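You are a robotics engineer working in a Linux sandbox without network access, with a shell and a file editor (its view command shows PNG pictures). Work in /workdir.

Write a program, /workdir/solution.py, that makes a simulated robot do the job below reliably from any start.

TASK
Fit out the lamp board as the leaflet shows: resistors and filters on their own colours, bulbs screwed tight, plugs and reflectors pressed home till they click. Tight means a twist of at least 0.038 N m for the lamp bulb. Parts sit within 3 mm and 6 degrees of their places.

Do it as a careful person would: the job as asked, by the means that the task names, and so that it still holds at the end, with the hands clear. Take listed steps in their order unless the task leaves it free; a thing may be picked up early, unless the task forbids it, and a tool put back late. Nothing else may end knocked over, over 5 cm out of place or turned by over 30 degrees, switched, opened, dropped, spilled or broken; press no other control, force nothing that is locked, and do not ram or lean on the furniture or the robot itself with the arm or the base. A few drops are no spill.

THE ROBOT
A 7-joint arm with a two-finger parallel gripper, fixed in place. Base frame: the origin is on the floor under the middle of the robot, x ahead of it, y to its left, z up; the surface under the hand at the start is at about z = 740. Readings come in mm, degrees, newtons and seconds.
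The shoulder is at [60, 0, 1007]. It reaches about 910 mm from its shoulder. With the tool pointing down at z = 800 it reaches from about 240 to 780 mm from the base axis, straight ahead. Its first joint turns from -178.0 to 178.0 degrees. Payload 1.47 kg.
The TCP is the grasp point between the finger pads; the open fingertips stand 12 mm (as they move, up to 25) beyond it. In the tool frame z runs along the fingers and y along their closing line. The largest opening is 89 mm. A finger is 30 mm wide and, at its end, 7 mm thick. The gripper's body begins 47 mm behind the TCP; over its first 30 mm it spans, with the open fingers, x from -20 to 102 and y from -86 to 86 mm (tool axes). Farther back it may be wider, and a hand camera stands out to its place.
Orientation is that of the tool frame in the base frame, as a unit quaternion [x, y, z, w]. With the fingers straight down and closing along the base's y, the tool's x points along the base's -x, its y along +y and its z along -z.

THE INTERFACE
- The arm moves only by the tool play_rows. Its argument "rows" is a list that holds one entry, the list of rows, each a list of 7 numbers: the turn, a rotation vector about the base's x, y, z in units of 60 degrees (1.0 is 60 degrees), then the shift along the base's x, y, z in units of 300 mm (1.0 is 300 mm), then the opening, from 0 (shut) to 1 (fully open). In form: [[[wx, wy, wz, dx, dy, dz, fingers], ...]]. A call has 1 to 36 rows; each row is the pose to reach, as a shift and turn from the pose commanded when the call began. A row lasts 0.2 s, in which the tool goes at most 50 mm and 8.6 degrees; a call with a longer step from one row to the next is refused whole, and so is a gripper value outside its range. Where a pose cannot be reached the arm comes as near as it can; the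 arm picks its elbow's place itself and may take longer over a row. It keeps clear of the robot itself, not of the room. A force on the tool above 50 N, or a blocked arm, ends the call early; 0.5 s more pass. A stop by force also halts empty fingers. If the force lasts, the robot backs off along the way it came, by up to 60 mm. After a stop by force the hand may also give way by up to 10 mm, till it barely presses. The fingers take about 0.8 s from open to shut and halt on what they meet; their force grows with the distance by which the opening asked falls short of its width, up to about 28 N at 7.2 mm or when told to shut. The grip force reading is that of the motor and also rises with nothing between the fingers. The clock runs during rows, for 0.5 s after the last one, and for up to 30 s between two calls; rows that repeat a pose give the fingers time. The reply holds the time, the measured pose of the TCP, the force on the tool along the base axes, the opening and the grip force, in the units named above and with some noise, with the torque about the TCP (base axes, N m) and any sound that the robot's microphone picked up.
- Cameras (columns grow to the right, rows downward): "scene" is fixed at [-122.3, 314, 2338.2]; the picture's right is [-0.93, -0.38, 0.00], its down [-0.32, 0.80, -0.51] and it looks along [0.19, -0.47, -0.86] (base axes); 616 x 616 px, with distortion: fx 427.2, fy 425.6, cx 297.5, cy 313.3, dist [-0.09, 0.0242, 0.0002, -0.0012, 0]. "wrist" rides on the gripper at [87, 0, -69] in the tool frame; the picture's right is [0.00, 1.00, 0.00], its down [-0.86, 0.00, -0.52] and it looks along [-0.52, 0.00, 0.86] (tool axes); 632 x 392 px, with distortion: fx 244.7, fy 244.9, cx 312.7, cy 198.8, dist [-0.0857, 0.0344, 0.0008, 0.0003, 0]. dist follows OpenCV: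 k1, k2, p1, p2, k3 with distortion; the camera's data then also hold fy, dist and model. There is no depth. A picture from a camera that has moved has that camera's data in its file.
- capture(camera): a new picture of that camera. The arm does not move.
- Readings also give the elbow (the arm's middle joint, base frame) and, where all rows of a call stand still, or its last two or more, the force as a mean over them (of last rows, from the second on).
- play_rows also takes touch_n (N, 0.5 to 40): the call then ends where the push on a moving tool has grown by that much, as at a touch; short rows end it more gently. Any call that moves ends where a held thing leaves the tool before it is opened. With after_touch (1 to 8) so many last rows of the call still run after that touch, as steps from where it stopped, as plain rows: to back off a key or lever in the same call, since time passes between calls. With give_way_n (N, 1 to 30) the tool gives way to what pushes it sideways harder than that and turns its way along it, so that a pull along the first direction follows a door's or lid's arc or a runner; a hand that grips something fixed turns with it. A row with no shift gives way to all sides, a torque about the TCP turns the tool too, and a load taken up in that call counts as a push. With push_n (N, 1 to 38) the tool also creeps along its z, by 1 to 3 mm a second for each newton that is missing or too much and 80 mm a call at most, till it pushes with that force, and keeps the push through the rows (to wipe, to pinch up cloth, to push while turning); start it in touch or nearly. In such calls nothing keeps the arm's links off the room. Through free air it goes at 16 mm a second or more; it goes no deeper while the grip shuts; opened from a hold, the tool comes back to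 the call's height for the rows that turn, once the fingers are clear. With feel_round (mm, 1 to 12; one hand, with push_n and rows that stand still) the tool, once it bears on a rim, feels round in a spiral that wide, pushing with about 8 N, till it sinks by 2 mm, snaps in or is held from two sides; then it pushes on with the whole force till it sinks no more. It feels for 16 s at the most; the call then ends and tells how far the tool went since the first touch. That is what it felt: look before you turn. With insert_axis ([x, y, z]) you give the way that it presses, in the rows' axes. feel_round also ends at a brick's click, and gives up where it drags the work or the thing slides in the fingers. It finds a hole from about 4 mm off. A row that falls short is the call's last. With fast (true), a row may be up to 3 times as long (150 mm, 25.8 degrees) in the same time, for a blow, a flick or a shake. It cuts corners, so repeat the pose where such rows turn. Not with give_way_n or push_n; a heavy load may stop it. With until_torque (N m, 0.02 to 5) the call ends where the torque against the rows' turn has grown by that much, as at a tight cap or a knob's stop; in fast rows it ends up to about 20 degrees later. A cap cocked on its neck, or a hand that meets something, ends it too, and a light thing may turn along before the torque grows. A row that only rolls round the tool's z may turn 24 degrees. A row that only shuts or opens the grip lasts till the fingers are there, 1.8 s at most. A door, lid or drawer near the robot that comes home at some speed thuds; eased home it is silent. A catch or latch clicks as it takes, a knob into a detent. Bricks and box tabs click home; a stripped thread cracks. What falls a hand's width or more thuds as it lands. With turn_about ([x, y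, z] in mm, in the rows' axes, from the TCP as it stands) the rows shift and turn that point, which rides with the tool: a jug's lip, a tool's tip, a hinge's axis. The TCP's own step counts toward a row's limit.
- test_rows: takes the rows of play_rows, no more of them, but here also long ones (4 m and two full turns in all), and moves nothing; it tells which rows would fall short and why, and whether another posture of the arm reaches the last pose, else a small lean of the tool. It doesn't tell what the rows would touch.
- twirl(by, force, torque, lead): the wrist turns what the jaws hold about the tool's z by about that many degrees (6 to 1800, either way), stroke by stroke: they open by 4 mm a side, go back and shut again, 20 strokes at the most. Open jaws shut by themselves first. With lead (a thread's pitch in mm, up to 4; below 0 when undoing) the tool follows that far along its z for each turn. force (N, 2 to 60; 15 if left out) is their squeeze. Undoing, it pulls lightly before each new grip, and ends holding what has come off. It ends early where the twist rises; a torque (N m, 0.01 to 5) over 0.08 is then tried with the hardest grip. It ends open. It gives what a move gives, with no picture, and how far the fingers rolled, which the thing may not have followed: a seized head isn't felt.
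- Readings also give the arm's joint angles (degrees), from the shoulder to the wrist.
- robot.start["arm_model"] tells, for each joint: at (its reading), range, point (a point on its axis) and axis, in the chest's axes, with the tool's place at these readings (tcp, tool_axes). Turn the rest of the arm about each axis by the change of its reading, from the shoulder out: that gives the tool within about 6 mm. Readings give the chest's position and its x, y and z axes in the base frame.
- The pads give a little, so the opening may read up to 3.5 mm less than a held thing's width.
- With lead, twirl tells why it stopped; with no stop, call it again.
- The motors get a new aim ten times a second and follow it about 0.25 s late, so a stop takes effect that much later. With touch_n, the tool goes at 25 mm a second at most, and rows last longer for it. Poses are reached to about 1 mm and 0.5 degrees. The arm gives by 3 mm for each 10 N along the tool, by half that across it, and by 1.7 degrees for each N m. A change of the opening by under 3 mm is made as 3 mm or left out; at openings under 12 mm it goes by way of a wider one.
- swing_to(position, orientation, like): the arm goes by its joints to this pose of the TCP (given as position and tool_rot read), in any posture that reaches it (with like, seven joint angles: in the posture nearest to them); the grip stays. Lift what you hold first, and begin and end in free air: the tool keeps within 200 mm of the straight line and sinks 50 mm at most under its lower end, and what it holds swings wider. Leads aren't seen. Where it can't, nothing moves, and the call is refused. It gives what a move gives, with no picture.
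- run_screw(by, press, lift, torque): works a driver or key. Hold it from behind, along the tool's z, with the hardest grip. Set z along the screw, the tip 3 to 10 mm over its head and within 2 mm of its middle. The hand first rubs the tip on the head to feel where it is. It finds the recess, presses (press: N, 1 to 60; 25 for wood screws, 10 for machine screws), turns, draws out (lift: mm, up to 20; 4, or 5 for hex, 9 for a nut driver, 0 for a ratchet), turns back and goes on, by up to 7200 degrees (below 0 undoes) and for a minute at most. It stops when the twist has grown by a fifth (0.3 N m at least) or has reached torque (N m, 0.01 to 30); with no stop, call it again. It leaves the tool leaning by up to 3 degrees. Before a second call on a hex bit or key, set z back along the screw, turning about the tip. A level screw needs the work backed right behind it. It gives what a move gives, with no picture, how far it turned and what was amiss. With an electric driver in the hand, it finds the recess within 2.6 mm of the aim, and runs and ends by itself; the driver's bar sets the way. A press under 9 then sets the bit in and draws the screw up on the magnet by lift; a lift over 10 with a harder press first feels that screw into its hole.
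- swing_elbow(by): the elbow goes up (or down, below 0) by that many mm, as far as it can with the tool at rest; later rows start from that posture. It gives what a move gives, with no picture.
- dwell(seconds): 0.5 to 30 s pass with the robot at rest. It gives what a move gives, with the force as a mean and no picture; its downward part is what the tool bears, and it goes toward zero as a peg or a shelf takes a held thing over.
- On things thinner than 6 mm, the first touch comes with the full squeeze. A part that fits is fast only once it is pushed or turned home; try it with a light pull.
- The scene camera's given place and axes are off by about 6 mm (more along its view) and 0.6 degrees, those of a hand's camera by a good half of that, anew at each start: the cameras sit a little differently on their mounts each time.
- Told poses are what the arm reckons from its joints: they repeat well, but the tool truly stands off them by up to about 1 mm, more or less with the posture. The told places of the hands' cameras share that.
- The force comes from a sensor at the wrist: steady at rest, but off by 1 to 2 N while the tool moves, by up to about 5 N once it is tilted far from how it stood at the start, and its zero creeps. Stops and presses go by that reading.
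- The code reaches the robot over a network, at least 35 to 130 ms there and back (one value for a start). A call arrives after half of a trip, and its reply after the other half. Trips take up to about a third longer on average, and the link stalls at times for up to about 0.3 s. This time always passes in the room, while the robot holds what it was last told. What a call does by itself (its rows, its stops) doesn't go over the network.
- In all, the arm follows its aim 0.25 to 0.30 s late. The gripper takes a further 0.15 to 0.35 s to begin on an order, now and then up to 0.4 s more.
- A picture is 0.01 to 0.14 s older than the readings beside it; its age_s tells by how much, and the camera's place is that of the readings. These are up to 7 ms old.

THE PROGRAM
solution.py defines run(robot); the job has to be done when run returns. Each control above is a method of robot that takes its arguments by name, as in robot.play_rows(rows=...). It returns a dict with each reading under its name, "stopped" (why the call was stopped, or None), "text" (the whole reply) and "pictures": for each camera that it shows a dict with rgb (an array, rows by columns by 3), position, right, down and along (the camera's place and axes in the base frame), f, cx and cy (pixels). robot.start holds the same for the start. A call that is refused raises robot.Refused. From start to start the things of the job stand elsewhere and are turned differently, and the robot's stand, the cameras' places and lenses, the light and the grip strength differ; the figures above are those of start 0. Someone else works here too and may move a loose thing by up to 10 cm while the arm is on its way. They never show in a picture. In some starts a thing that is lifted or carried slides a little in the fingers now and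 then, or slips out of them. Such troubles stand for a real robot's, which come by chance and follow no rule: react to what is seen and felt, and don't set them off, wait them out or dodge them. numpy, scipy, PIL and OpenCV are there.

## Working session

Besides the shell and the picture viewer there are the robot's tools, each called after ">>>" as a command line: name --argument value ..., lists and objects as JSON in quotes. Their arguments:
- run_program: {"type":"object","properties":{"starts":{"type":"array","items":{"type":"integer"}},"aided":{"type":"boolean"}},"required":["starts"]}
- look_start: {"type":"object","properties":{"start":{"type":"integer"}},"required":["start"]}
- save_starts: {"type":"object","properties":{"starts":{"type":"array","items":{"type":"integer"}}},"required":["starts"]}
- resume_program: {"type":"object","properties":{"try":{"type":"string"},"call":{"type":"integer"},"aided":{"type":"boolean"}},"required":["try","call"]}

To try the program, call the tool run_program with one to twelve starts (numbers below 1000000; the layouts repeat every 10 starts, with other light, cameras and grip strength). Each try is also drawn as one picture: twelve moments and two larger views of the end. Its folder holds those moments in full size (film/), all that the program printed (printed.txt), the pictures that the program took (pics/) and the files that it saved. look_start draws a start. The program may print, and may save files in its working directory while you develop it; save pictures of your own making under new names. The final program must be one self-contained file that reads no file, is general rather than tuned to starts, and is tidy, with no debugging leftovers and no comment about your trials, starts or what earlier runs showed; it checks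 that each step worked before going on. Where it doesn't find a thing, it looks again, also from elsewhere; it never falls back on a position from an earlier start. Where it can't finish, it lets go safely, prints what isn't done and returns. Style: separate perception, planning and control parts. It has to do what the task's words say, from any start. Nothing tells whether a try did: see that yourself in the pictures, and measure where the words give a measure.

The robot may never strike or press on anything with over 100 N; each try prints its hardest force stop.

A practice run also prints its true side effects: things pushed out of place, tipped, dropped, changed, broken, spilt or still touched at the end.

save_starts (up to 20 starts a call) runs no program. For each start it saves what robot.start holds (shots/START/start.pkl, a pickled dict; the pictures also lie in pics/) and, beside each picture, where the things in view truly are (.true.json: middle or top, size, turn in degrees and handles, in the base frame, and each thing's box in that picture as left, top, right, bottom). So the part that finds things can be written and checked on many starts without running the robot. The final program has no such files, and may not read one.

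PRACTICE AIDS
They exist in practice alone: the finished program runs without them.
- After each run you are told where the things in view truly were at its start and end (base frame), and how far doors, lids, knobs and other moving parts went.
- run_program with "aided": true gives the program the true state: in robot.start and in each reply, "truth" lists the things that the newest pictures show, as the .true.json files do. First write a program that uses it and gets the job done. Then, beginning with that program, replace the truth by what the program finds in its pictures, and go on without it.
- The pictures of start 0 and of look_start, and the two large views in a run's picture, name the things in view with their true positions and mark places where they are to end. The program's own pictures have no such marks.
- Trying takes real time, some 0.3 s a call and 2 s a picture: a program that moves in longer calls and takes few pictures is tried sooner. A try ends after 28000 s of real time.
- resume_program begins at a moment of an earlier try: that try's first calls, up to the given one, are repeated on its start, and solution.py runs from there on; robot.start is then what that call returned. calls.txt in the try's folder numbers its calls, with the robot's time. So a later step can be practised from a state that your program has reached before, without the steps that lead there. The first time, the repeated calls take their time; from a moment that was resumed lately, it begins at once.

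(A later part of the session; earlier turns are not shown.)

```bash
cd /workdir/dev/src; cat 30_kin.py 32_relief.py 34_plan.py
```

```text
# ======================================================================================
# Planning: kinematics
# ======================================================================================

class Kinematics:
    """The arm's chain, from the model that the robot gives. Works on many postures at once."""

    MARGIN = 9.0            # kept to the joints' ends
    LEAST_ELBOW = 38.0      # the arm counts as stretched below this bend
    LEAST_WRIST = 14.0      # the wrist is nearly singular below this bend

    def __init__(self, start):
        model = start["arm_model"]
        chest = frame(start["chest position"], np.array(start["chest axes"], float).T)
        self.at = np.array(model["at"], float)
        self.points = apply(chest, model["point"])
        self.axes = unit(model["axis"]) @ chest[:3, :3].T
        tool_axes = Rotation.from_matrix(np.array(model["tool_axes"], float).T).as_matrix()
        self.tool = chest @ frame(model["tcp"], tool_axes)
        self.low, self.high = np.array(model["range"], float).T + [[self.MARGIN], [-self.MARGIN]]
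        self.low[3], self.low[5] = self.LEAST_ELBOW, self.LEAST_WRIST
        self.cross = np.array([np.cross(np.eye(3), axis) for axis in self.axes])

    def azimuth(self, position):
        return heading(np.asarray(position)[:2] - self.points[0, :2])

    def forward(self, joints):
        """Tool poses, and a point on and the direction of each joint's axis."""
        angles = np.radians(np.atleast_2d(joints) - self.at)[:, :, None, None]
        turns = (np.eye(3) + np.sin(angles) * self.cross
                 + (1 - np.cos(angles)) * (self.cross @ self.cross))
        links = np.tile(np.eye(4), (len(turns), 7, 1, 1))
        links[..., :3, :3] = turns
        links[..., :3, 3] = self.points - np.einsum("nkij,kj->nki", turns, self.points)
        for k in range(1, 7):
            links[:, k] = links[:, k - 1] @ links[:, k]
        points = np.einsum("nkij,kj->nki", links[..., :3, :3], self.points) + links[..., :3, 3]
        axes = np.einsum("nkij,kj->nki", links[..., :3, :3], self.axes)
        return links[:, 6] @ self.tool, points, axes

    def solve(self, poses, seed=None):
        """Elbow-up postures for tool poses, and which of them the arm can take."""
        poses = np.asarray(poses, float).reshape(-1, 4, 4)
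        if seed is None:
            joints = np.tile([0.0, 25.0, 0.0, 95.0, 0.0, 60.0, 0.0], (len(poses), 1))
            wrist = poses[:, :3, 3] - 200 * poses[:, :3, 2] - self.points[0]
            joints[:, 0] = np.degrees(np.arctan2(wrist[:, 1], wrist[:, 0]))
            spin = np.swapaxes(self.forward(joints)[0][:, :3, :3], 1, 2) @ poses[:, :3, :3]
            joints[:, 6] = np.degrees(np.arctan2(spin[:, 1, 0] - spin[:, 0, 1],
                                                 spin[:, 0, 0] + spin[:, 1, 1]))
        else:
            joints = np.array(np.broadcast_to(seed, (len(poses), 7)), float)
        for _ in range(30):
            tools, points, axes = self.forward(joints)
            turns = poses[:, :3, :3] @ np.swapaxes(tools[:, :3, :3], 1, 2)
            error = np.hstack([(poses[:, :3, 3] - tools[:, :3, 3]) / 300,
                               Rotation.from_matrix(turns).as_rotvec()])
            if np.abs(error).max() < 2e-4:
                break
            jacobian = np.concatenate([np.cross(axes, tools[:, None, :3, 3] - points) / 300, axes], 2)
            jacobian[:, 2] = 0
            gram = np.swapaxes(jacobian, 1, 2) @ jacobian + 5e-4 * np.eye(6)
            step = (jacobian @ np.linalg.solve(gram, error[..., None]))[..., 0]
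            joints += np.degrees(step / np.maximum(np.abs(step).max(1, keepdims=True) / 0.4, 1))
            joints[:, 3] = np.maximum(joints[:, 3], self.LEAST_ELBOW - 5)
            joints[:, 5] = np.maximum(joints[:, 5], self.LEAST_WRIST - 5)
        if seed is None:
            joints[:, 6] = wrap(joints[:, 6])
        within = np.all((joints >= self.low) & (joints <= self.high), axis=1)
        return joints, within & (np.abs(error).max(1) < 2e-3)



# ======================================================================================
# Planning: room for the hand
# ======================================================================================

def skin(piece, spacing):
    """Points along the edges, and across the faces, of a convex piece."""
    edges = {tuple(sorted(edge)) for face in ConvexHull(piece).simplices
             for edge in itertools.combinations(face, 2)}
    points = np.vstack([piece] + [np.linspace(piece[a], piece[b], int(np.linalg.norm(piece[a] - piece[b]) / spacing) + 2)
                                  for a, b in edges])
    return points[np.unique(np.round(points / spacing), axis=0, return_index=True)[1]]


@lru_cache(maxsize=None)
def hand_skin(gap):
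    """The pads, the rest of the fingers and the hand's body as points, each with its margin."""
    pieces = hand_pieces(gap)
    return [(np.vstack([skin(piece, spacing) for piece in group]), margin)
            for group, spacing, margin in ((pieces[:2], 3.0, 0), (pieces[2:6], 7.0, 2), (pieces[6:], 16.0, 7))]


def whole_skin(gap):
    return np.vstack([points for points, _ in hand_skin(gap)])


class Relief:
    """A height map of the table. What is clear of it can also go straight up and down there."""

    GRID = Grid(1.0)
    AMPLE = 6               # more room than this counts for no more
    WIDEST = 20

    def __init__(self, scene, *left_out):
        self.table = scene.table
        clutter = scene.clutter & (MAP.points(0)[..., 0] > 300)
        depth = MAP.cell * cv2.distanceTransform(clutter.astype(np.uint8), cv2.DIST_L2, 3)
        heights = np.where(clutter, scene.table + 75 + 2 * np.minimum(depth, 60), 0).astype(np.float32)
        heights = cv2.resize(heights, self.GRID.shape[::-1], interpolation=cv2.INTER_NEAREST)
        self.unknown = cv2.dilate(heights, disc(8)) > 0
        pieces = [apply(thing.pose, piece) for thing in scene.others(*left_out) + [scene.leaflet]
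                  for piece in thing.kind.pieces]
        things = np.zeros_like(heights)
        for piece in sorted(pieces, key=lambda corners: corners[:, 2].max()):
            fill_hull(things, self.GRID.pixels(piece), float(piece[:, 2].max()))
        self.layers = [np.maximum(heights, things)]
        for room in range(self.WIDEST):
            self.layers.append(cv2.dilate(self.layers[-1], np.ones((3, 3)) if room % 3 == 1 else disc(1)) + 0.7)

    def locate(self, poses, points):
        """The cells under the points at each of the poses, and the points' heights."""
        placed = poses[:, :3, :3].astype(np.float32) @ points.T.astype(np.float32)
        placed += (poses[:, :3, 3] - (*self.GRID.LOW - 0.5, 0)).astype(np.float32)[..., None]
        rows, columns = (np.clip(placed[:, 1 - k].astype(np.int32), 0, self.GRID.shape[k] - 1) for k in (0, 1))
        return rows * self.GRID.shape[1] + columns, placed[:, 2]

    def lift(self, poses, points, room):
        """How far each pose has to rise for the points to have that much room."""
        cells, heights = self.locate(poses, points)
        return (np.maximum(self.layers[room].take(cells), self.table + room) - heights).max(1)

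    def room(self, poses, skins):
        """The room round skins at each of the poses, up to AMPLE; -1 where they collide."""
        room = np.full(len(poses), self.AMPLE)
        for points, margin in skins:
            free = np.flatnonzero(room >= 0)
            cells, heights = self.locate(poses[free], points)
            room[free[heights.min(1, initial=np.inf) < self.table + 1 + margin]] = -1
            for level in range(self.AMPLE, -1, -1):
                tight = np.flatnonzero(room[free] == level)
                room[free[tight]] -= np.any(self.layers[level + margin].take(cells[tight]) > heights[tight], axis=1)
        return room

    def overhangs(self, poses, gap):
        """At which poses the hand is over clutter, whose height is only a guess."""
        return self.unknown.take(self.locate(poses, hand_skin(gap)[-1][0])[0]).any(1)

    def clears_arm(self, joint_points):
        """For each posture, whether the forearm and the wrist stand clear."""
        spots = np.linspace(joint_points[:, 3], joint_points[:, 5], 5, axis=1)
        poses = np.tile(np.eye(4), (spots.size // 3, 1, 1))
        poses[:, :3, 3] = spots.reshape(-1, 3)
        underside = drum((0, -66), (35, -56), (62, -25))
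        return (self.lift(poses, underside, 8).reshape(len(spots), -1) < 0).all(1)


# ======================================================================================
# Planning: grasps, pushes, viewpoints and paths
# ======================================================================================

# The cost of 0, 1, ... mm of room round the fingers; the last entry is that of a collision.
CRAMPED = np.array([7.0, 3.5, 1.8, 0.9, 0.4, 0.15, 0.0, np.inf])
MOST_LEAN = 68.0


@dataclass
class Stance:
    """A pose of the tool, the arm's posture there, and how far the fingers are to be open."""

    pose: np.ndarray
    joints: np.ndarray
    gap: float = 0.0


@dataclass
class Transfer:
    """How a part is taken up and put down."""

    grip: Grip
    pick: Stance
    put: Stance
    goal: np.ndarray        # the part's pose at the end
    cost: float

    @property
    def hold(self):
        """The part's pose in the tool frame."""
        return inverse(self.put.pose) @ self.goal


def lean_of(poses):
    return np.degrees(np.arccos(np.clip(-poses[..., 2, 2], -1, 1)))


def spins(kind, pose):
    """The poses that differ from this one only by a turn that does not show on the part."""
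    if kind.round:
        pose = pose @ turn("z", heading(pose[2, :2]) + 90)
    return [pose @ turn("z", spin) for spin in range(0, 360, 15 if kind.round else 180)]


def slanted_grips(part):
    """Grips across a loose part in any level direction. They only serve to fetch it into the open."""
    corners, grips = apply(part.pose, part.kind.corners), []
    for yaw in range(0, 180, 10):
        along = (corners - part.position) @ turn("z", yaw)[:3, 0]
        place = frame(part.position) @ turn("z", yaw) @ shift((along.min() + along.max()) / 2, 0, 0)
        grips.append(Grip(inverse(part.pose) @ place, (22, 7), round(np.ptp(along)), 16, cost=4.0))
    return grips


def grasps(part, grip, table):
    """Tool poses whose pads close level on a grip, the part's poses in them, and their costs."""
    tools, holds, costs = [], [], []
    reach = finger_reach(grip.least)
    is_upright = part.kind.round and abs(part.pose[2, 2]) > 0.97
    poses = spins(part.kind, part.pose)[:12 if is_upright else 1] if grip in part.kind.grips else [part.pose]
    ahead, depth = np.array(list(itertools.product(range(-21, 22, 3), (3.5, 6.4, 10.0, 14.0, 18.0)))).T
    for pose, side in itertools.product(poses, (-90, 90)):
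        across = (pose @ grip.place)[:3, 0]
        if abs(across[2]) > 0.25:
            continue
        pose = nudged(pose, np.r_[0, 0, 0, np.degrees(np.arcsin(across[2])) * unit(np.cross(UP, across))])
        patch, yaw = apply(pose @ grip.place, grip.patch), heading(across) + side
        for lean in range(-40, 61, 10) if is_upright else range(-45, 66, 5):
            hand = hand_turn(yaw, lean)
            tips = (patch.mean(0) + ahead[:, None] * turn("z", yaw)[:3, 0]
                    + (PAD_HALF_WIDTH * abs(hand[2, 0]) - depth)[:, None] * UP)
            x, _, z = ((patch - tips[:, None]) @ hand[:3, :3]).T
            cover = np.mean(np.clip((PAD_HALF_WIDTH - np.abs(x)) / 2, 0, 1) * np.clip(-z / 2, 0, 1), axis=0)
            cost = 4 * (1 - cover) + 0.04 * np.abs(x.mean(0)) + 0.02 * np.abs(z.mean(0) + 9) + (lean / 60) ** 2
            usable = (cover > 0.25) & (patch[:, 2].mean() - depth > table + 1.4)
            for k in np.flatnonzero(usable & (cover > (0.6 if abs(lean) < 30 else 0.3) * cover[usable].max(initial=0))):
                tools.append(moved(hand, tips[k] - reach * hand[:3, 2]))
                holds.append(pose)
                costs.append(cost[k] + grip.cost)
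    tools = np.reshape(tools, (-1, 4, 4))
    return tools, np.linalg.inv(tools) @ np.reshape(holds, (-1, 4, 4)), np.array(costs)


class Planner:
    def __init__(self, kinematics, scene):
        self.kinematics, self.scene = kinematics, scene
        self.failures = []      # tool poses of grasps and pushes that are not to be repeated

    def postures(self, poses, relief, costs):
        """Postures for tool poses. Adds to the costs: a little near the joints' ends, all beyond them."""
        joints, open_ = np.zeros((len(poses), 7)), np.flatnonzero(np.isfinite(costs))
        if len(open_):
            joints[open_], reached = self.kinematics.solve(poses[open_])
            reached &= relief.clears_arm(self.kinematics.forward(joints[open_])[1])
            slack = np.minimum(joints - self.kinematics.low, self.kinematics.high - joints)[open_].min(1)
            costs[open_] += np.where(reached, np.clip(1 - slack / 15, 0, 1), np.inf)
        return joints

    def stances(self, poses, grip, relief):
        """For tool poses round a grip: the postures, the best openings of the fingers, and the costs."""
        room, gaps, width = np.full(len(poses), -1), np.zeros(len(poses)), grip.width
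        free = np.flatnonzero(relief.room(poses, hand_skin(grip.least)[:1]) >= 0)
        for play in (2, 3, 4, 6):
            wider = np.minimum(relief.room(poses[free], hand_skin(width + 2 * play)), play)
            better = wider > room[free]
            room[free[better]], gaps[free[better]] = wider[better], width + 2 * play
            free = free[wider == play]
        costs = CRAMPED[room]
        costs[room >= 0] += 2.0 * relief.overhangs(poses[room >= 0], width)
        return self.postures(poses, relief, costs), gaps, costs

    def best_put(self, kind, grip, holds, costs, goals, relief, dearest=np.inf):
        """The cheapest pair of a hold and a goal: the hold's index, the stance, the goal and the cost."""
        ends, end_costs = map(np.array, zip(*((spun, cost) for pose, cost in goals for spun in spins(kind, pose))))
        poses = ends[None] @ np.linalg.inv(holds)[:, None]
        totals = costs[:, None] + end_costs + (lean_of(poses) / 60) ** 2
        which, where = np.nonzero((totals < dearest) & (lean_of(poses) < MOST_LEAN) & (np.abs(poses[..., 2, 1]) < 0.05))
        joints, gaps, put_costs = self.stances(poses[which, where], grip, relief)
        totals = totals[which, where] + put_costs + np.abs(joints[:, 6]) / 400
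        if not np.any(totals < dearest):
            return None
        k = totals.argmin()
        return which[k], Stance(poses[which[k], where[k]], joints[k], gaps[k]), ends[where[k]], totals[k]

    def transfer(self, part, goals, grips, dearest=np.inf, ignored=()):
        """The cheapest way to bring a part to one of the goals, given as (pose, cost), or None."""
        relief, best = Relief(self.scene, part, *ignored), None
        for grip in grips:
            if grip.cost >= dearest or not goals:
                continue
            tools, holds, costs = grasps(part, grip, self.scene.table)
            joints, gaps, pick_costs = self.stances(tools, grip, relief)
            costs = costs + pick_costs + 3.0 * self.has_failed(tools)
            order = np.argsort(costs)
            for chunk in np.split(order, range(50, len(order), 50)):
                put = np.any(costs[chunk] < dearest) and self.best_put(part.kind, grip, holds[chunk], costs[chunk],
                                                                       goals, relief, dearest)
                if put:
                    k, dearest = chunk[put[0]], put[-1]
                    best = Transfer(grip, Stance(tools[k], joints[k], gaps[k]), *put[1:])
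        return best

    def has_failed(self, tools):
        """How often a grasp like each of these has gone wrong before."""
        return sum((np.linalg.norm((tools - failure)[:, :3, 3], axis=1) < 14)
                   & (np.abs(tools[:, :3, 1] @ failure[:3, 1]) > 0.97) for failure in self.failures)

    def lay_bys(self, part):
        """Goals on the bare table before the kit, where the hand has room to lean far over."""
        relief, goals = Relief(self.scene, part), []
        rests = [(turn("x", 90 if part.kind in (PLUG, BULB) or part.tilt > 120 else 0), 0.0),
                 (frame(rotation=part.pose[:3, :3]), 7.0 if self.scene.is_in_open(part) else 3.0)]
        rests = [(turn("z", 180 - heading(rest[:3, 2 if abs(rest[2, 2]) < 0.95 else 1])) @ rest, cost)
                 for rest, cost in rests]
        lane = line_marks(range(-260, 61, 10), range(-50, 51, 10), (1, 0))[:, :3] + 15 * UP
        for x, y, side in itertools.product((345, 385), (-180, -60, 60, 180), (-1, 1)):
            spot = shift(x, y, self.scene.table) @ turn("z", self.kinematics.azimuth((x, y)) + side * 100)
            if relief.lift(spot[None], lane[lane[:, 0] > -60], 10)[0] > 0:
                continue
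            crowded = relief.lift(spot[None], lane, 6)[0] > 0
            for rest, cost in rests:
                height = 2 - apply(rest, part.kind.corners)[:, 2].min()
                goals.append((spot @ shift(0, 0, height) @ rest,
                              cost + 2.0 * crowded + distance(spot, part.pose) / 500))
        return goals

    def fetch(self, part, dearest=np.inf, ignored=()):
        """The cheapest way to bring a part into the open, or None."""
        grips = part.kind.grips + (slanted_grips(part) if part.kind in (PLUG, BULB) else [])
        return self.transfer(part, self.lay_bys(part), grips, dearest, ignored)

    def push(self, part):
        """The cost of the best push of a part with shut fingers, and the stances from and to which it goes."""
        small = [other for other in self.scene.parts if other.position[2] < self.scene.table + 20]
        relief, fixed = Relief(self.scene), Relief(self.scene, part, *small)
        corners = apply(part.pose, part.kind.corners)
        foot = np.r_[part.position[:2], self.scene.floor(corners)[:, 2].min()]
        core = (corners - foot) * (0.75, 0.75, 0) + 9 * UP
        openness = cv2.distanceTransform((fixed.layers[0] < foot[2] + 4).astype(np.uint8), cv2.DIST_L2, 5)
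        lengths, tries = np.arange(0, 111, 5.0), []
        for way in range(0, 360, 10):
            direction = turn("z", way)[:3, 0]
            track = np.array([frame(foot + length * direction) for length in lengths])
            is_free = np.cumprod((fixed.lift(track, core, 0) <= 0) | (lengths < 10)) & (lengths >= 25)
            gain = 0.2 * np.minimum(sample(openness, Relief.GRID.pixels(track[:, :3, 3])), 45)
            gain -= 0.015 * lengths + 0.02 * np.maximum(np.hypot(track[:, 0, 3], track[:, 1, 3]), 650)
            for spin, lean in itertools.product(range(0, 360, 90), (-25, 0, 25)) if is_free.any() else ():
                hand = hand_turn(way + spin, lean)
                pads = apply(hand, np.vstack(finger_pieces(0)[:2]))
                back = ((foot - corners) @ direction).max() + (pads[pads[:, 2] < pads[:, 2].min() + 25] @ direction).max()
                start = moved(hand, foot - (back + 4) * direction + (3 - pads[:, 2].min()) * UP)
                poses = np.array([moved(start, (length + 4) * direction) for length in lengths])
                room = np.minimum.accumulate(np.minimum(fixed.room(poses, hand_skin(0)),
                                                        relief.room(start[None], hand_skin(0))))
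                costs = np.where(is_free, CRAMPED[room] - gain + (lean / 40) ** 2, np.inf)
                tries.append((start, poses[costs.argmin()], costs.min()))
        if not tries:
            return np.inf, None, None
        starts, ends, costs = map(np.array, zip(*tries))
        first, last = self.postures(starts, relief, costs), self.postures(ends, fixed, costs)
        costs += 100 * (np.abs(first - last).max(1) > 90) + 3.0 * self.has_failed(starts)
        k = costs.argmin()
        return costs[k], Stance(starts[k], first[k]), Stance(ends[k], last[k])

    def stance_over(self, part, tip_height, gap, joints):
        """The upright stance, square to a part, with the fingertips at a height on its axis."""
        relief, turns = Relief(self.scene, part), range(0, 360, 30 if part.kind.round else 90)
        centre = frame(apply(part.pose, tip_height * UP) + finger_reach(gap) * UP)
        poses = np.array([centre @ hand_turn(heading(part.pose[:3, 0]) + yaw) for yaw in turns])
        costs = CRAMPED[relief.room(poses, hand_skin(gap))] + [yaw % 180 / 90 * (not part.kind.round) for yaw in turns]
        postures = self.postures(poses, relief, costs)
        k = np.argmin(costs + np.abs(postures[:, 6] - joints[6] / 3) / 200)
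        return Stance(poses[k], postures[k], gap) if np.isfinite(costs[k]) else None

    def viewpoints(self, spots, others, joints, reach, count=2):
        """Stances from which the camera sees the spots well, from different sides."""
        relief, middle, tries = Relief(self.scene), spots.mean(0), []
        azimuth = self.kinematics.azimuth(middle)
        for tilt, side in [(0, 0)] + list(itertools.product((18, 32), range(0, 360, 45))):
            way = (turn("z", azimuth + side) @ turn("y", tilt))[:3, 2]
            hidden = 1 - in_sight(middle + reach * way, spots, others).mean()
            for yaw, lean in itertools.product(range(-150, 151, 30), (-10, 5, 20, 35)):
                camera = moved(hand_turn(azimuth + yaw, lean) @ frame(rotation=CAMERA_MOUNT[:3, :3]), middle + reach * way)
                right, down, along = -way @ camera[:3, :3]
                if abs(right) < 0.45 * along and -0.45 * along < down < 0.05 * along:
                    cost = 4 * hidden + (tilt / 35) ** 2 + np.hypot(right, down + 0.15)
                    tries.append((camera @ inverse(CAMERA_MOUNT), way, yaw, cost))
        poses, ways, yaws, costs = map(np.array, zip(*tries))
        costs[relief.lift(poses, whole_skin(89), 15) > 0] = np.inf
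        costs += 2.0 * relief.overhangs(poses, 89)
        postures, chosen = self.postures(poses, relief, costs), []
        while len(chosen) < count and np.isfinite(costs).any():
            k = np.argmin(costs + np.abs(postures - joints).max(1) / 200)
            chosen.append(Stance(poses[k], postures[k]))
            joints = postures[k]
            costs += 4 * np.clip(1 - np.degrees(np.arccos(np.clip(ways @ ways[k], -1, 1))) / 36, 0, 1)
            costs += 4 * np.clip(1 - np.abs(wrap(yaws - yaws[k])) / (300 / count), 0, 1)
            costs[k] = np.inf
        return chosen

    def path(self, start, end, relief, points, least_height):
        """Tool poses that take these points of the hand up from one stance, across, and down to another."""
        count = int(max(distance(start.pose, end.pose) / 25, np.abs(end.joints - start.joints).max() / 6)) + 1
        shares = np.linspace(0, 1, count + 1)[:, None]
        postures = start.joints + shares * (end.joints - start.joints)
        line = start.pose[:3, 3] + shares * (end.pose[:3, 3] - start.pose[:3, 3])
        inwards = np.sin(np.pi * shares) * unit(((480, 0, 0) - line.mean(0)) * (1, 1, 0))
        tries = []
        for bend in (0, 60, 130):
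            poses = self.kinematics.forward(postures)[0]
            poses[:, :3, 3] = line + bend * inwards
            poses[0], poses[-1] = start.pose, end.pose
            lowest = relief.locate(poses, points)[1].min(1)
            heights = poses[:, 2, 3] + np.maximum(relief.lift(poses, points, 14) + 6, least_height - lowest).clip(0)
            apart = np.abs(np.arange(count + 1) - np.arange(count + 1)[:, None])
            poses[:, 2, 3] = (heights - 12 * np.maximum(apart - 1, 0)).max(1)
            missed = ~self.kinematics.solve(poses, postures)[1]
            tries.append((200 * missed.mean() + 100 * relief.overhangs(poses, 50).mean()
                          + poses[:, 2, 3].max() + 0.5 * bend, poses))
        poses = list(min(tries, key=lambda attempt: attempt[0])[1])
        return poses[:1] + poses + poses[-1:] + [end.pose]
```

```bash
cd /workdir/dev/src; cat 40_arm.py 50_bench.py
```

```text
# ======================================================================================
# Control
# ======================================================================================

class Trouble(Exception):
    """A step has not gone as planned."""


class Arm:
    """The robot's controls, in poses."""

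    WIDEST = 89.0
    STIFFNESS = 1.6         # N for each mm that a blocked tool is told to go down

    def __init__(self, robot):
        self.robot, self.reading = robot, robot.start
        self.kinematics, self.eye = Kinematics(robot.start), Eye()
        self.opening = robot.start["finger_gap"]
        self.snaps = 0          # how many have been heard

    @property
    def pose(self):
        return frame(self.reading["position"], Rotation.from_quat(self.reading["tool_rot"]).as_matrix())

    @property
    def stance(self):
        return Stance(self.pose, np.array(self.reading["joint angles"], float), self.gap)

    @property
    def gap(self):
        return float(self.reading["finger_gap"])

    @property
    def force(self):
        return np.array(self.reading.get("mean force", self.reading["contact_force"]), float)

    def call(self, control, **arguments):
        """Works one of the robot's controls, and tells why it ended early, if it did."""
        try:
            self.reading = control(**arguments)
        except self.robot.Refused as refusal:
            raise Trouble(str(refusal)) from refusal
        self.snaps += any(sound in str(self.reading.get("heard")) for sound in ("snap", "click"))
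        return self.reading["stopped"]

    def look(self):
        return View(self.robot.capture(camera="wrist")["pictures"]["wrist"], self.gap, self.eye)

    def swing(self, stance):
        """Goes by the joints; for high and free air only."""
        stopped = self.call(self.robot.swing_to, position=stance.pose[:3, 3].tolist(),
                            orientation=Rotation.from_matrix(stance.pose[:3, :3]).as_quat().tolist(),
                            like=stance.joints.tolist())
        if stopped:
            raise Trouble(stopped)

    def raise_elbow(self):
        """Brings an elbow that has drifted aside back up, where the plans have it."""
        if abs(self.stance.joints[2]) > 32:
            self.call(self.robot.swing_elbow, by=150)

    def play(self, poses, **options):
        """Plays one row for each pose, and tells why that ended early, if it did."""
        start, fingers = self.pose, float(np.clip(self.opening / self.WIDEST, 0, 1))
        rows = [[*(turn_between(start, pose) / 60).tolist(), *((pose - start)[:3, 3] / 300).tolist(), fingers]
                for pose in poses]
        return self.call(self.robot.play_rows, rows=[rows], **options)

    def rows(self, waypoints, stride):
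        """Poses through the waypoints, no further apart than a row may go."""
        poses = [self.pose]
        for waypoint in waypoints:
            steps = max(distance(poses[-1], waypoint) / stride, np.linalg.norm(turn_between(poses[-1], waypoint)) / 7.5)
            poses += between(poses[-1], waypoint, int(steps) + 1)
        return poses[1:]

    def follow(self, waypoints):
        """Goes through the waypoints in free air."""
        poses = self.rows(waypoints, 35.0)
        while poses:
            turns = np.array([np.linalg.norm(turn_between(self.pose, pose)) for pose in poses[:30]])
            count = int(np.cumprod(turns < 160).sum())
            stopped = self.play(self.rows(poses[:count], 42.0)[:36])
            if stopped:
                raise Trouble(stopped)
            poses = poses[count:]

    def settle(self, pose, within=0.4):
        """Goes to a pose close by as exactly as the arm can."""
        for _ in range(3):
            if distance(self.pose, pose) < within and np.linalg.norm(turn_between(self.pose, pose)) < 0.4:
                break
            self.follow([pose, pose])

    def rise(self, height):
        self.follow([moved(self.pose, height * UP)])

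    def feel(self, pose, gentle=8.0, touch=3.0):
        """Goes straight towards a pose, the last stretch slowly, and tells whether it touched on the way."""
        length = distance(self.pose, pose)
        slow = moved(pose, (self.pose - pose)[:3, 3] * min(gentle / max(length, 0.1), 1))
        poses = self.rows([slow], max(5.0, length / 12)) + between(slow, pose, int(min(gentle, length, 28) / 1.3) + 1)
        stopped = self.play(poses, touch_n=touch)
        if stopped and "as much as was asked" not in stopped:
            raise Trouble(stopped)
        return bool(stopped)

    def open(self, gap):
        """Sets the opening of the fingers and waits for them."""
        if abs(gap - self.opening) > 0.5:
            self.opening = min(gap, self.WIDEST)
            self.play([self.pose] * 3)

    def press(self, most, lowest):
        """Presses down from a touch till something snaps, the push is at its most or the TCP at its lowest.

        The arm would bow outwards under the load, so each step gives way to the sideways force.
        It stops where the tool wanders, as it does on a thing that it is about to slide off.
        Then it eases off, and gives the lowest height that the TCP had.
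        """
        self.play([self.pose] * 3)
        start, rest, snaps, total = self.pose, self.force, self.snaps, np.zeros(3)
        outwards = unit(start[:3, 3] * (1, 1, 0))
        for _ in range(24):
            push, wander = self.force - rest, np.linalg.norm((self.pose - start)[:2, 3])
            if self.snaps > snaps or push[2] > most - 0.5 or self.pose[2, 3] < lowest or wander > 2.5:
                break
            depth = min(np.clip(most / 8, 1.0, 3.0), (most + 1 - push[2]) / self.STIFFNESS)
            step = 0.35 * push * (1, 1, 0) - depth * (UP + 0.25 * outwards * (push[2] > 2))
            total += step
            if self.play(between(self.pose, moved(self.pose, step), 2) + [moved(self.pose, step)] * 2):
                return self.pose[2, 3]
        reached = self.pose
        if np.any(total):
            self.play(between(reached, moved(reached, (reached - start)[:3, 3] - total), 3))
        return reached[2, 3]

    def twirl(self, torque, lead):
        """Screws in what stands between the fingers, and tells whether it came tight."""
        stopped = self.call(self.robot.twirl, by=720, force=15, torque=torque, lead=lead)
        self.opening = self.gap
        if stopped and "rose to the torque" not in stopped:
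            raise Trouble(stopped)
        return bool(stopped)


# ======================================================================================
# The job: looking and handling
# ======================================================================================

NOMINAL_TABLE = 740.0
# Places of the camera, each with the hand's lean, that together show the table within reach.
SURVEY = [(470, 0, 1050, 25), (450, -300, 1050, 25), (660, -330, 1020, 31), (640, 0, 1040, 15),
          (660, 330, 1020, 31), (450, 300, 1050, 25)]
HOVER = 45.0


@dataclass
class Held:
    part: Thing
    pose: np.ndarray        # in the tool frame
    grip: Grip
    gap: float              # the opening that it was taken with


@dataclass(frozen=True)
class Fit:
    """How a kind of part goes into its place."""

    lead: float             # how far it goes in while it is held
    sure: float             # the depth that shows it to be in
    push: float             # the force for that
    rest: float             # how far it then has to go till it is home
    aside: float = 0.0      # where to feel the height of the mouth first, if that is needed


FITS = {BULB: Fit(6.0, 3.4, 5.0, 4.1, aside=8.0), REFLECTOR: Fit(10.0, 6.0, 6.0, 2.0),
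        FILTER: Fit(6.8, 3.5, 7.0, 0.0), PLUG: Fit(7.5, 3.5, 13.0, 5.5, aside=6.0)}


class Bench:
    """The arm at the table: keeps the scene up to date, and moves parts about in it."""

    def __init__(self, arm):
        self.arm, self.kinematics = arm, arm.kinematics
        self.scene = self.planner = None
        self.held = None
        self.fitted = {}            # parts on the board, with their poses in the board's frame
        self.board_is_known = True

    # ---- moving ----

    def travel(self, stance, lift=0.0):
        """Goes over everything to a stance, or to a height above it."""
        end = Stance(moved(stance.pose, lift * UP), stance.joints)
        points, least_height, left_out = whole_skin(round(self.arm.gap)), self.scene.table + 105, []
        if self.held:
            points = np.vstack([points, apply(self.held.pose, self.held.part.kind.corners)])
            least_height, left_out = self.scene.table + 42, [self.held.part]
        relief = Relief(self.scene, *left_out)
        self.arm.raise_elbow()
        self.arm.follow(self.planner.path(self.arm.stance, end, relief, points, least_height))

    # ---- looking ----

    def survey(self):
        """Pictures of the whole table, from high up."""
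        if self.scene:
            self.arm.rise(max(self.scene.table + 160 - self.arm.pose[2, 3], 0))
        self.arm.open(self.arm.WIDEST)
        views = []
        for x, y, z, lean in SURVEY:
            camera = hand_turn(self.kinematics.azimuth((x, y)), lean) @ frame(rotation=CAMERA_MOUNT[:3, :3])
            pose = moved(camera, (x, y, z)) @ inverse(CAMERA_MOUNT)
            try:
                self.arm.swing(Stance(pose, self.kinematics.solve(pose)[0][0]))
            except Trouble:
                self.arm.follow([moved(self.arm.pose, max(z - self.arm.pose[2, 3], 0) * UP), pose])
            views.append(self.arm.look())
        return views

    def views_of(self, thing, reach, count=2):
        """Pictures of a thing from near by."""
        spots = apply(thing.pose, thing.kind.body if thing.kind.marks is None else thing.kind.marks[:, :3])
        views = []
        for stance in self.planner.viewpoints(spots, self.scene.others(thing), self.arm.stance.joints, reach, count):
            self.travel(stance)
            views.append(self.arm.look())
        if not views:
            raise Trouble(f"the {thing} cannot be looked at")
        return views

    def read_scene(self, views, table):
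        board = find_board(views, table)
        self.arm.eye.white = paper_white(views, board)
        calibrate(views, board, [])
        furniture = [board, *find_racks(views, table, board)]
        leaflet = find_leaflet(views, table, furniture)
        self.scene = Scene(table, board, lane_colours(views, board), *furniture[1:], leaflet,
                           clutter_votes(views, table, furniture + [leaflet]))
        self.scene.parts = find_parts(views, KIT, self.scene, furniture, self.scene.open_ground())
        self.planner = Planner(self.kinematics, self.scene)

    def feel_table(self):
        """The height of the table, felt with the fingertips on a bare place."""
        self.arm.open(24)
        poses = np.array([shift(x, y, self.scene.table + finger_reach(24)) @ hand_turn(0)
                          for x in (400, 360) for y in (0, -100, 100, -200, 200)])
        pose = poses[Relief(self.scene).lift(poses, whole_skin(60), 20).round().argmin()]
        self.travel(Stance(pose, self.kinematics.solve(pose)[0][0]), lift=25)
        if not self.arm.feel(moved(pose, -20 * UP), gentle=26):
            raise Trouble("the table was not felt")
        self.arm.rise(3)
        self.arm.feel(moved(self.arm.pose, -6 * UP))
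        return self.arm.pose[2, 3] - finger_reach(self.arm.gap)

    def take_stock(self):
        """Finds everything, and learns how the camera sits on the hand."""
        views = self.survey()
        self.read_scene(views, NOMINAL_TABLE)
        table = self.feel_table()
        self.arm.open(self.arm.WIDEST)
        self.read_scene(views + self.views_of(self.scene.board, 220, count=4), table)

    @property
    def loose(self):
        return [part for part in self.scene.parts if part not in self.fitted]

    def move_board(self, pose):
        self.scene.board.pose = pose
        for part, place in self.fitted.items():
            part.pose = pose @ place

    def in_view(self):
        """All that may hide something, with a held part where it is now."""
        if self.held:
            self.held.part.pose = self.arm.pose @ self.held.pose
        return self.scene.others()

    def locate_board(self, count=2):
        """Measures the board's pose afresh, and gives the pictures."""
        board = self.scene.board
        for _ in range(3):
            views = self.views_of(board, 230, count)
            others = self.scene.others(board, *self.loose)
            fit = refine(views, board, others, reaches=(4.5, 4.5, 3.0, 2.2))
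            if fit.match < 0.5:
                fit = max(fit, find_board(views, self.scene.table), key=lambda fit: fit.match)
            shifted = distance(fit.pose, board.pose)
            if fit.match > 0.35:
                self.move_board(fit.pose)
            if fit.match > 0.35 and shifted < 15:
                self.board_is_known = True
                return views
        raise Trouble("the board was not found")

    def track_furniture(self, views):
        """Follows the racks, and notes whether the board has moved, where the views show them well."""
        scene = self.scene
        for thing in scene.furniture:
            find = outline_sightings if thing.kind is BULB_RACK else None
            fit = refine(views, thing, scene.others(thing), reaches=(4.5, 4.5, 3.0, 2.2), find=find)
            if fit.match > 0.55 and thing is not scene.board:
                thing.pose = fit.pose
            elif fit.match > 0.55 and distance(fit.pose, thing.pose) > 3:
                self.move_board(fit.pose)
                self.board_is_known = False
        scene.votes = scene.votes + clutter_votes(views, scene.table, scene.others() + [scene.leaflet])

    def find_missing(self, views, ground):
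        missing = list(KIT)
        for part in self.scene.parts:
            missing.remove((part.kind, part.colour))
        self.scene.parts += find_parts(views, missing, self.scene, self.scene.others(), ground)

    def examine(self, part):
        """Looks closely at a loose part and round it, and tells whether it is there."""
        scene = self.scene
        self.arm.open(self.arm.WIDEST)
        views, spot, count = self.views_of(part, 190), part.position, len(scene.parts)
        self.track_furniture(views)
        for near in sorted(self.loose, key=lambda other: distance(other.pose, part.pose)):
            others = scene.others(near)
            if near is not part and (np.linalg.norm(near.position - spot) > 110
                                     or len(best_views(views, near.position, others, 2)) < 2):
                continue
            fit = fit_body(views, near, others)
            is_perched = near.tilt < 1 and covers(scene.board, near.position) and fit.match > 0.4
            if (near is part or fit.match < 0.4) and not is_perched:
                fit = fit_part(views, near.kind, near.colour, near.position, scene, others)
            if fit.match - scene.doubt(fit) > LEAST_MATCH:
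                near.pose, near.match = fit.pose, fit.match
            elif near is part or fit.match < LEAST_MATCH / 2:
                scene.parts.remove(near)
                scene.doubts.append(near.position)
        nearby = np.linalg.norm((MAP.points(0) - spot)[..., :2], axis=-1) < 150
        self.find_missing(views, scene.open_ground() & nearby)
        if len(scene.parts) < count:
            self.search(is_thorough=False)
        return part in scene.parts

    def check_on(self, part):
        """Finds out what has become of a part."""
        self.arm.open(self.arm.WIDEST)
        self.locate_board()
        if part in self.loose:
            self.examine(part)

    def search(self, is_thorough):
        """Looks the table over for the parts that are missing."""
        scene = self.scene
        views = self.survey() + self.locate_board(count=3)
        scene.plug_rack.pose, scene.bulb_rack.pose = (rack.pose for rack in find_racks(views, scene.table, scene.board))
        for x, y in itertools.product((420, 600, 760), (-400, -200, 0, 200, 400)) if is_thorough else ():
            with suppress(Trouble):
                views += self.views_of(Thing(BULB, "white", shift(x, y, scene.table + 30)), 230, count=1)
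        self.track_furniture(views)
        for part in self.loose:
            others = scene.others(part)
            if fit_body(best_views(views, part.position, others, 3) or views, part, others).match < LEAST_MATCH / 2:
                scene.parts.remove(part)
        self.find_missing(views, scene.open_ground())

    def has_moved(self, thing):
        """Whether one picture from here shows that a thing is no longer where it was seen."""
        view, others = self.arm.look(), [other for other in self.in_view() if other is not thing]
        if len(sightings([view], thing, others, 2.5)[0]) < 20:
            return False
        fit = refine([view], thing, others)
        return fit.match < 0.25 or distance(fit.pose, thing.pose) > 4

    # ---- handling ----

    @property
    def is_holding(self):
        return self.held is not None and self.arm.gap > self.held.grip.least - 4.5

    def check_hold(self):
        if not self.is_holding:
            raise Trouble(f"the {self.held.part} is not in the fingers")

    def pick(self, part, transfer):
        """Takes a part up."""
        arm, grip, pose = self.arm, transfer.grip, transfer.pick.pose
        arm.open(transfer.pick.gap)
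        self.travel(transfer.pick, lift=HOVER)
        arm.settle(moved(pose, HOVER * UP))
        if not self.planner.has_failed(pose[None]) and self.has_moved(part):
            self.planner.failures.append(pose)
            raise Trouble(f"the {part} has moved")
        self.planner.failures.append(pose)
        tips = np.vstack(finger_pieces(arm.gap)[:2])
        clearance = apply(pose, tips)[:, 2].min() - self.scene.table
        touched = arm.feel(moved(pose, -(clearance + 2.5) * UP) if clearance < 3 else pose)
        if touched and arm.pose[2, 3] > pose[2, 3] + 1.5:
            raise Trouble(f"the fingers met something over the {part}")
        lying = pose @ transfer.hold
        if touched:
            lying = moved(lying, (apply(arm.pose, tips)[:, 2].min() - self.scene.table) * UP)
            arm.rise(1.0 + finger_reach(grip.least) - finger_reach(arm.gap))
        arm.open(grip.least - 9)
        self.held = Held(part, inverse(arm.pose) @ lying, grip, transfer.pick.gap)
        self.held.pose[1, 3] = transfer.hold[1, 3]
        if not self.is_holding:
            self.held = None
            self.scene.doubts.append(part.position)
            arm.open(transfer.pick.gap)
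            raise Trouble(f"the fingers shut beside the {part}")
        arm.follow(between(arm.pose, moved(arm.pose, 24 * UP), 3))
        self.check_hold()
        self.planner.failures.pop()

    def carry(self, goal, joints, lift):
        """Brings the held part to a height over a goal, and gives the tool's pose at that goal."""
        stance = Stance(goal @ inverse(self.held.pose), joints)
        self.travel(stance, lift)
        self.check_hold()
        return stance.pose

    def release(self, gap):
        self.in_view()
        self.held = None
        self.arm.open(gap)

    def set_down(self, put, goal):
        """Lowers the held part onto the table."""
        pose = self.carry(goal, put.joints, lift=25)
        self.arm.feel(moved(pose, -8 * UP), gentle=16)
        self.release(max(put.gap, self.arm.gap + 12))
        self.arm.rise(HOVER)

    def insert(self, put, goal, fit):
        """Feels the held part into its hole, as far as it can go while held, and lets go."""
        arm = self.arm
        pose = self.carry(goal, put.joints, lift=HOVER)
        if covers(self.scene.board, goal[:3, 3]) and self.has_moved(self.scene.board):
            before = self.scene.board.pose
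            self.locate_board()
            goal = self.scene.board.pose @ inverse(before) @ goal
            if distance(before, self.scene.board.pose) > 8:
                raise Trouble("the board has moved")
            pose = self.carry(goal, put.joints, lift=HOVER)
        mouth = nominal = pose[2, 3] + fit.lead

        def touch(offset):
            """The height at which the part bears, this far aside of its goal."""
            aim = moved(pose, goal[:3, :3] @ (*offset, 0))
            over = moved(aim, (max(mouth + 3.5, arm.pose[2, 3]) - aim[2, 3]) * UP)
            arm.follow([moved(arm.pose, (over - arm.pose)[2, 3] * UP), over])
            arm.settle(over)
            arm.feel(moved(aim, (mouth - nominal - 3) * UP), gentle=fit.lead + 10)
            self.check_hold()
            if arm.pose[2, 3] > nominal + 9:
                raise Trouble(f"the {self.held.part} met something over its place")
            return arm.pose[2, 3]

        if fit.aside:
            mouth = touch((0, fit.aside))
        offsets, heights = [(0, 0), *circle(1.8, 6)[:, :2], *circle(3.5, 12)[:, :2]], []
        for offset in offsets:
            heights.append(touch(offset))
            mouth = max(mouth, heights[-1])
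            if mouth - heights[-1] < fit.sure <= mouth - min(heights):
                touch(offsets[int(np.argmin(heights))])
            if mouth - arm.pose[2, 3] > 0.8:
                arm.press(fit.push, mouth - fit.lead)
            if mouth - arm.pose[2, 3] >= fit.sure:
                part, sunk = self.held.part, mouth - arm.pose[2, 3]
                self.release(put.gap)
                part.pose = moved(goal, (fit.lead - sunk) * UP)
                arm.rise(HOVER)
                return
        raise Trouble(f"the {self.held.part} did not go into its place")

    def push(self, start, end):
        """Pushes along the table with shut fingers."""
        self.planner.failures.append(start.pose)
        self.arm.open(0)
        self.travel(start, lift=HOVER)
        self.arm.settle(moved(start.pose, HOVER * UP))
        if not self.arm.feel(start.pose):
            self.arm.feel(end.pose, gentle=0, touch=8.0)
        self.arm.rise(HOVER)

    def recover(self):
        """After trouble: gets the hand empty and into free air."""
        arm, held = self.arm, self.held
        if held and not self.is_holding:
            self.release(max(held.gap, arm.opening))
            held.part.pose = frame(self.scene.floor(held.part.position) + 8 * UP) @ turn("x", 90)
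        arm.play(arm.rows([moved(arm.pose, 30 * UP)], 10))
        if self.held:
            self.in_view()
            put = self.planner.best_put(held.part.kind, held.grip, held.pose[None], np.zeros(1),
                                        self.planner.lay_bys(held.part), Relief(self.scene, held.part))
            if not put:
                raise Trouble(f"there is no room to put the {held.part} down")
            self.set_down(*put[1:3])
        self.board_is_known = False

    def withdraw(self):
        """Ends with an empty hand, high and clear of everything."""
        with suppress(Trouble):
            self.recover()
        with suppress(Trouble):
            if self.held:
                self.arm.feel(moved(self.arm.pose, -150 * UP))
                self.release(self.arm.gap + 12)
            self.arm.rise(max(NOMINAL_TABLE + 230 - self.arm.pose[2, 3], 0))
```

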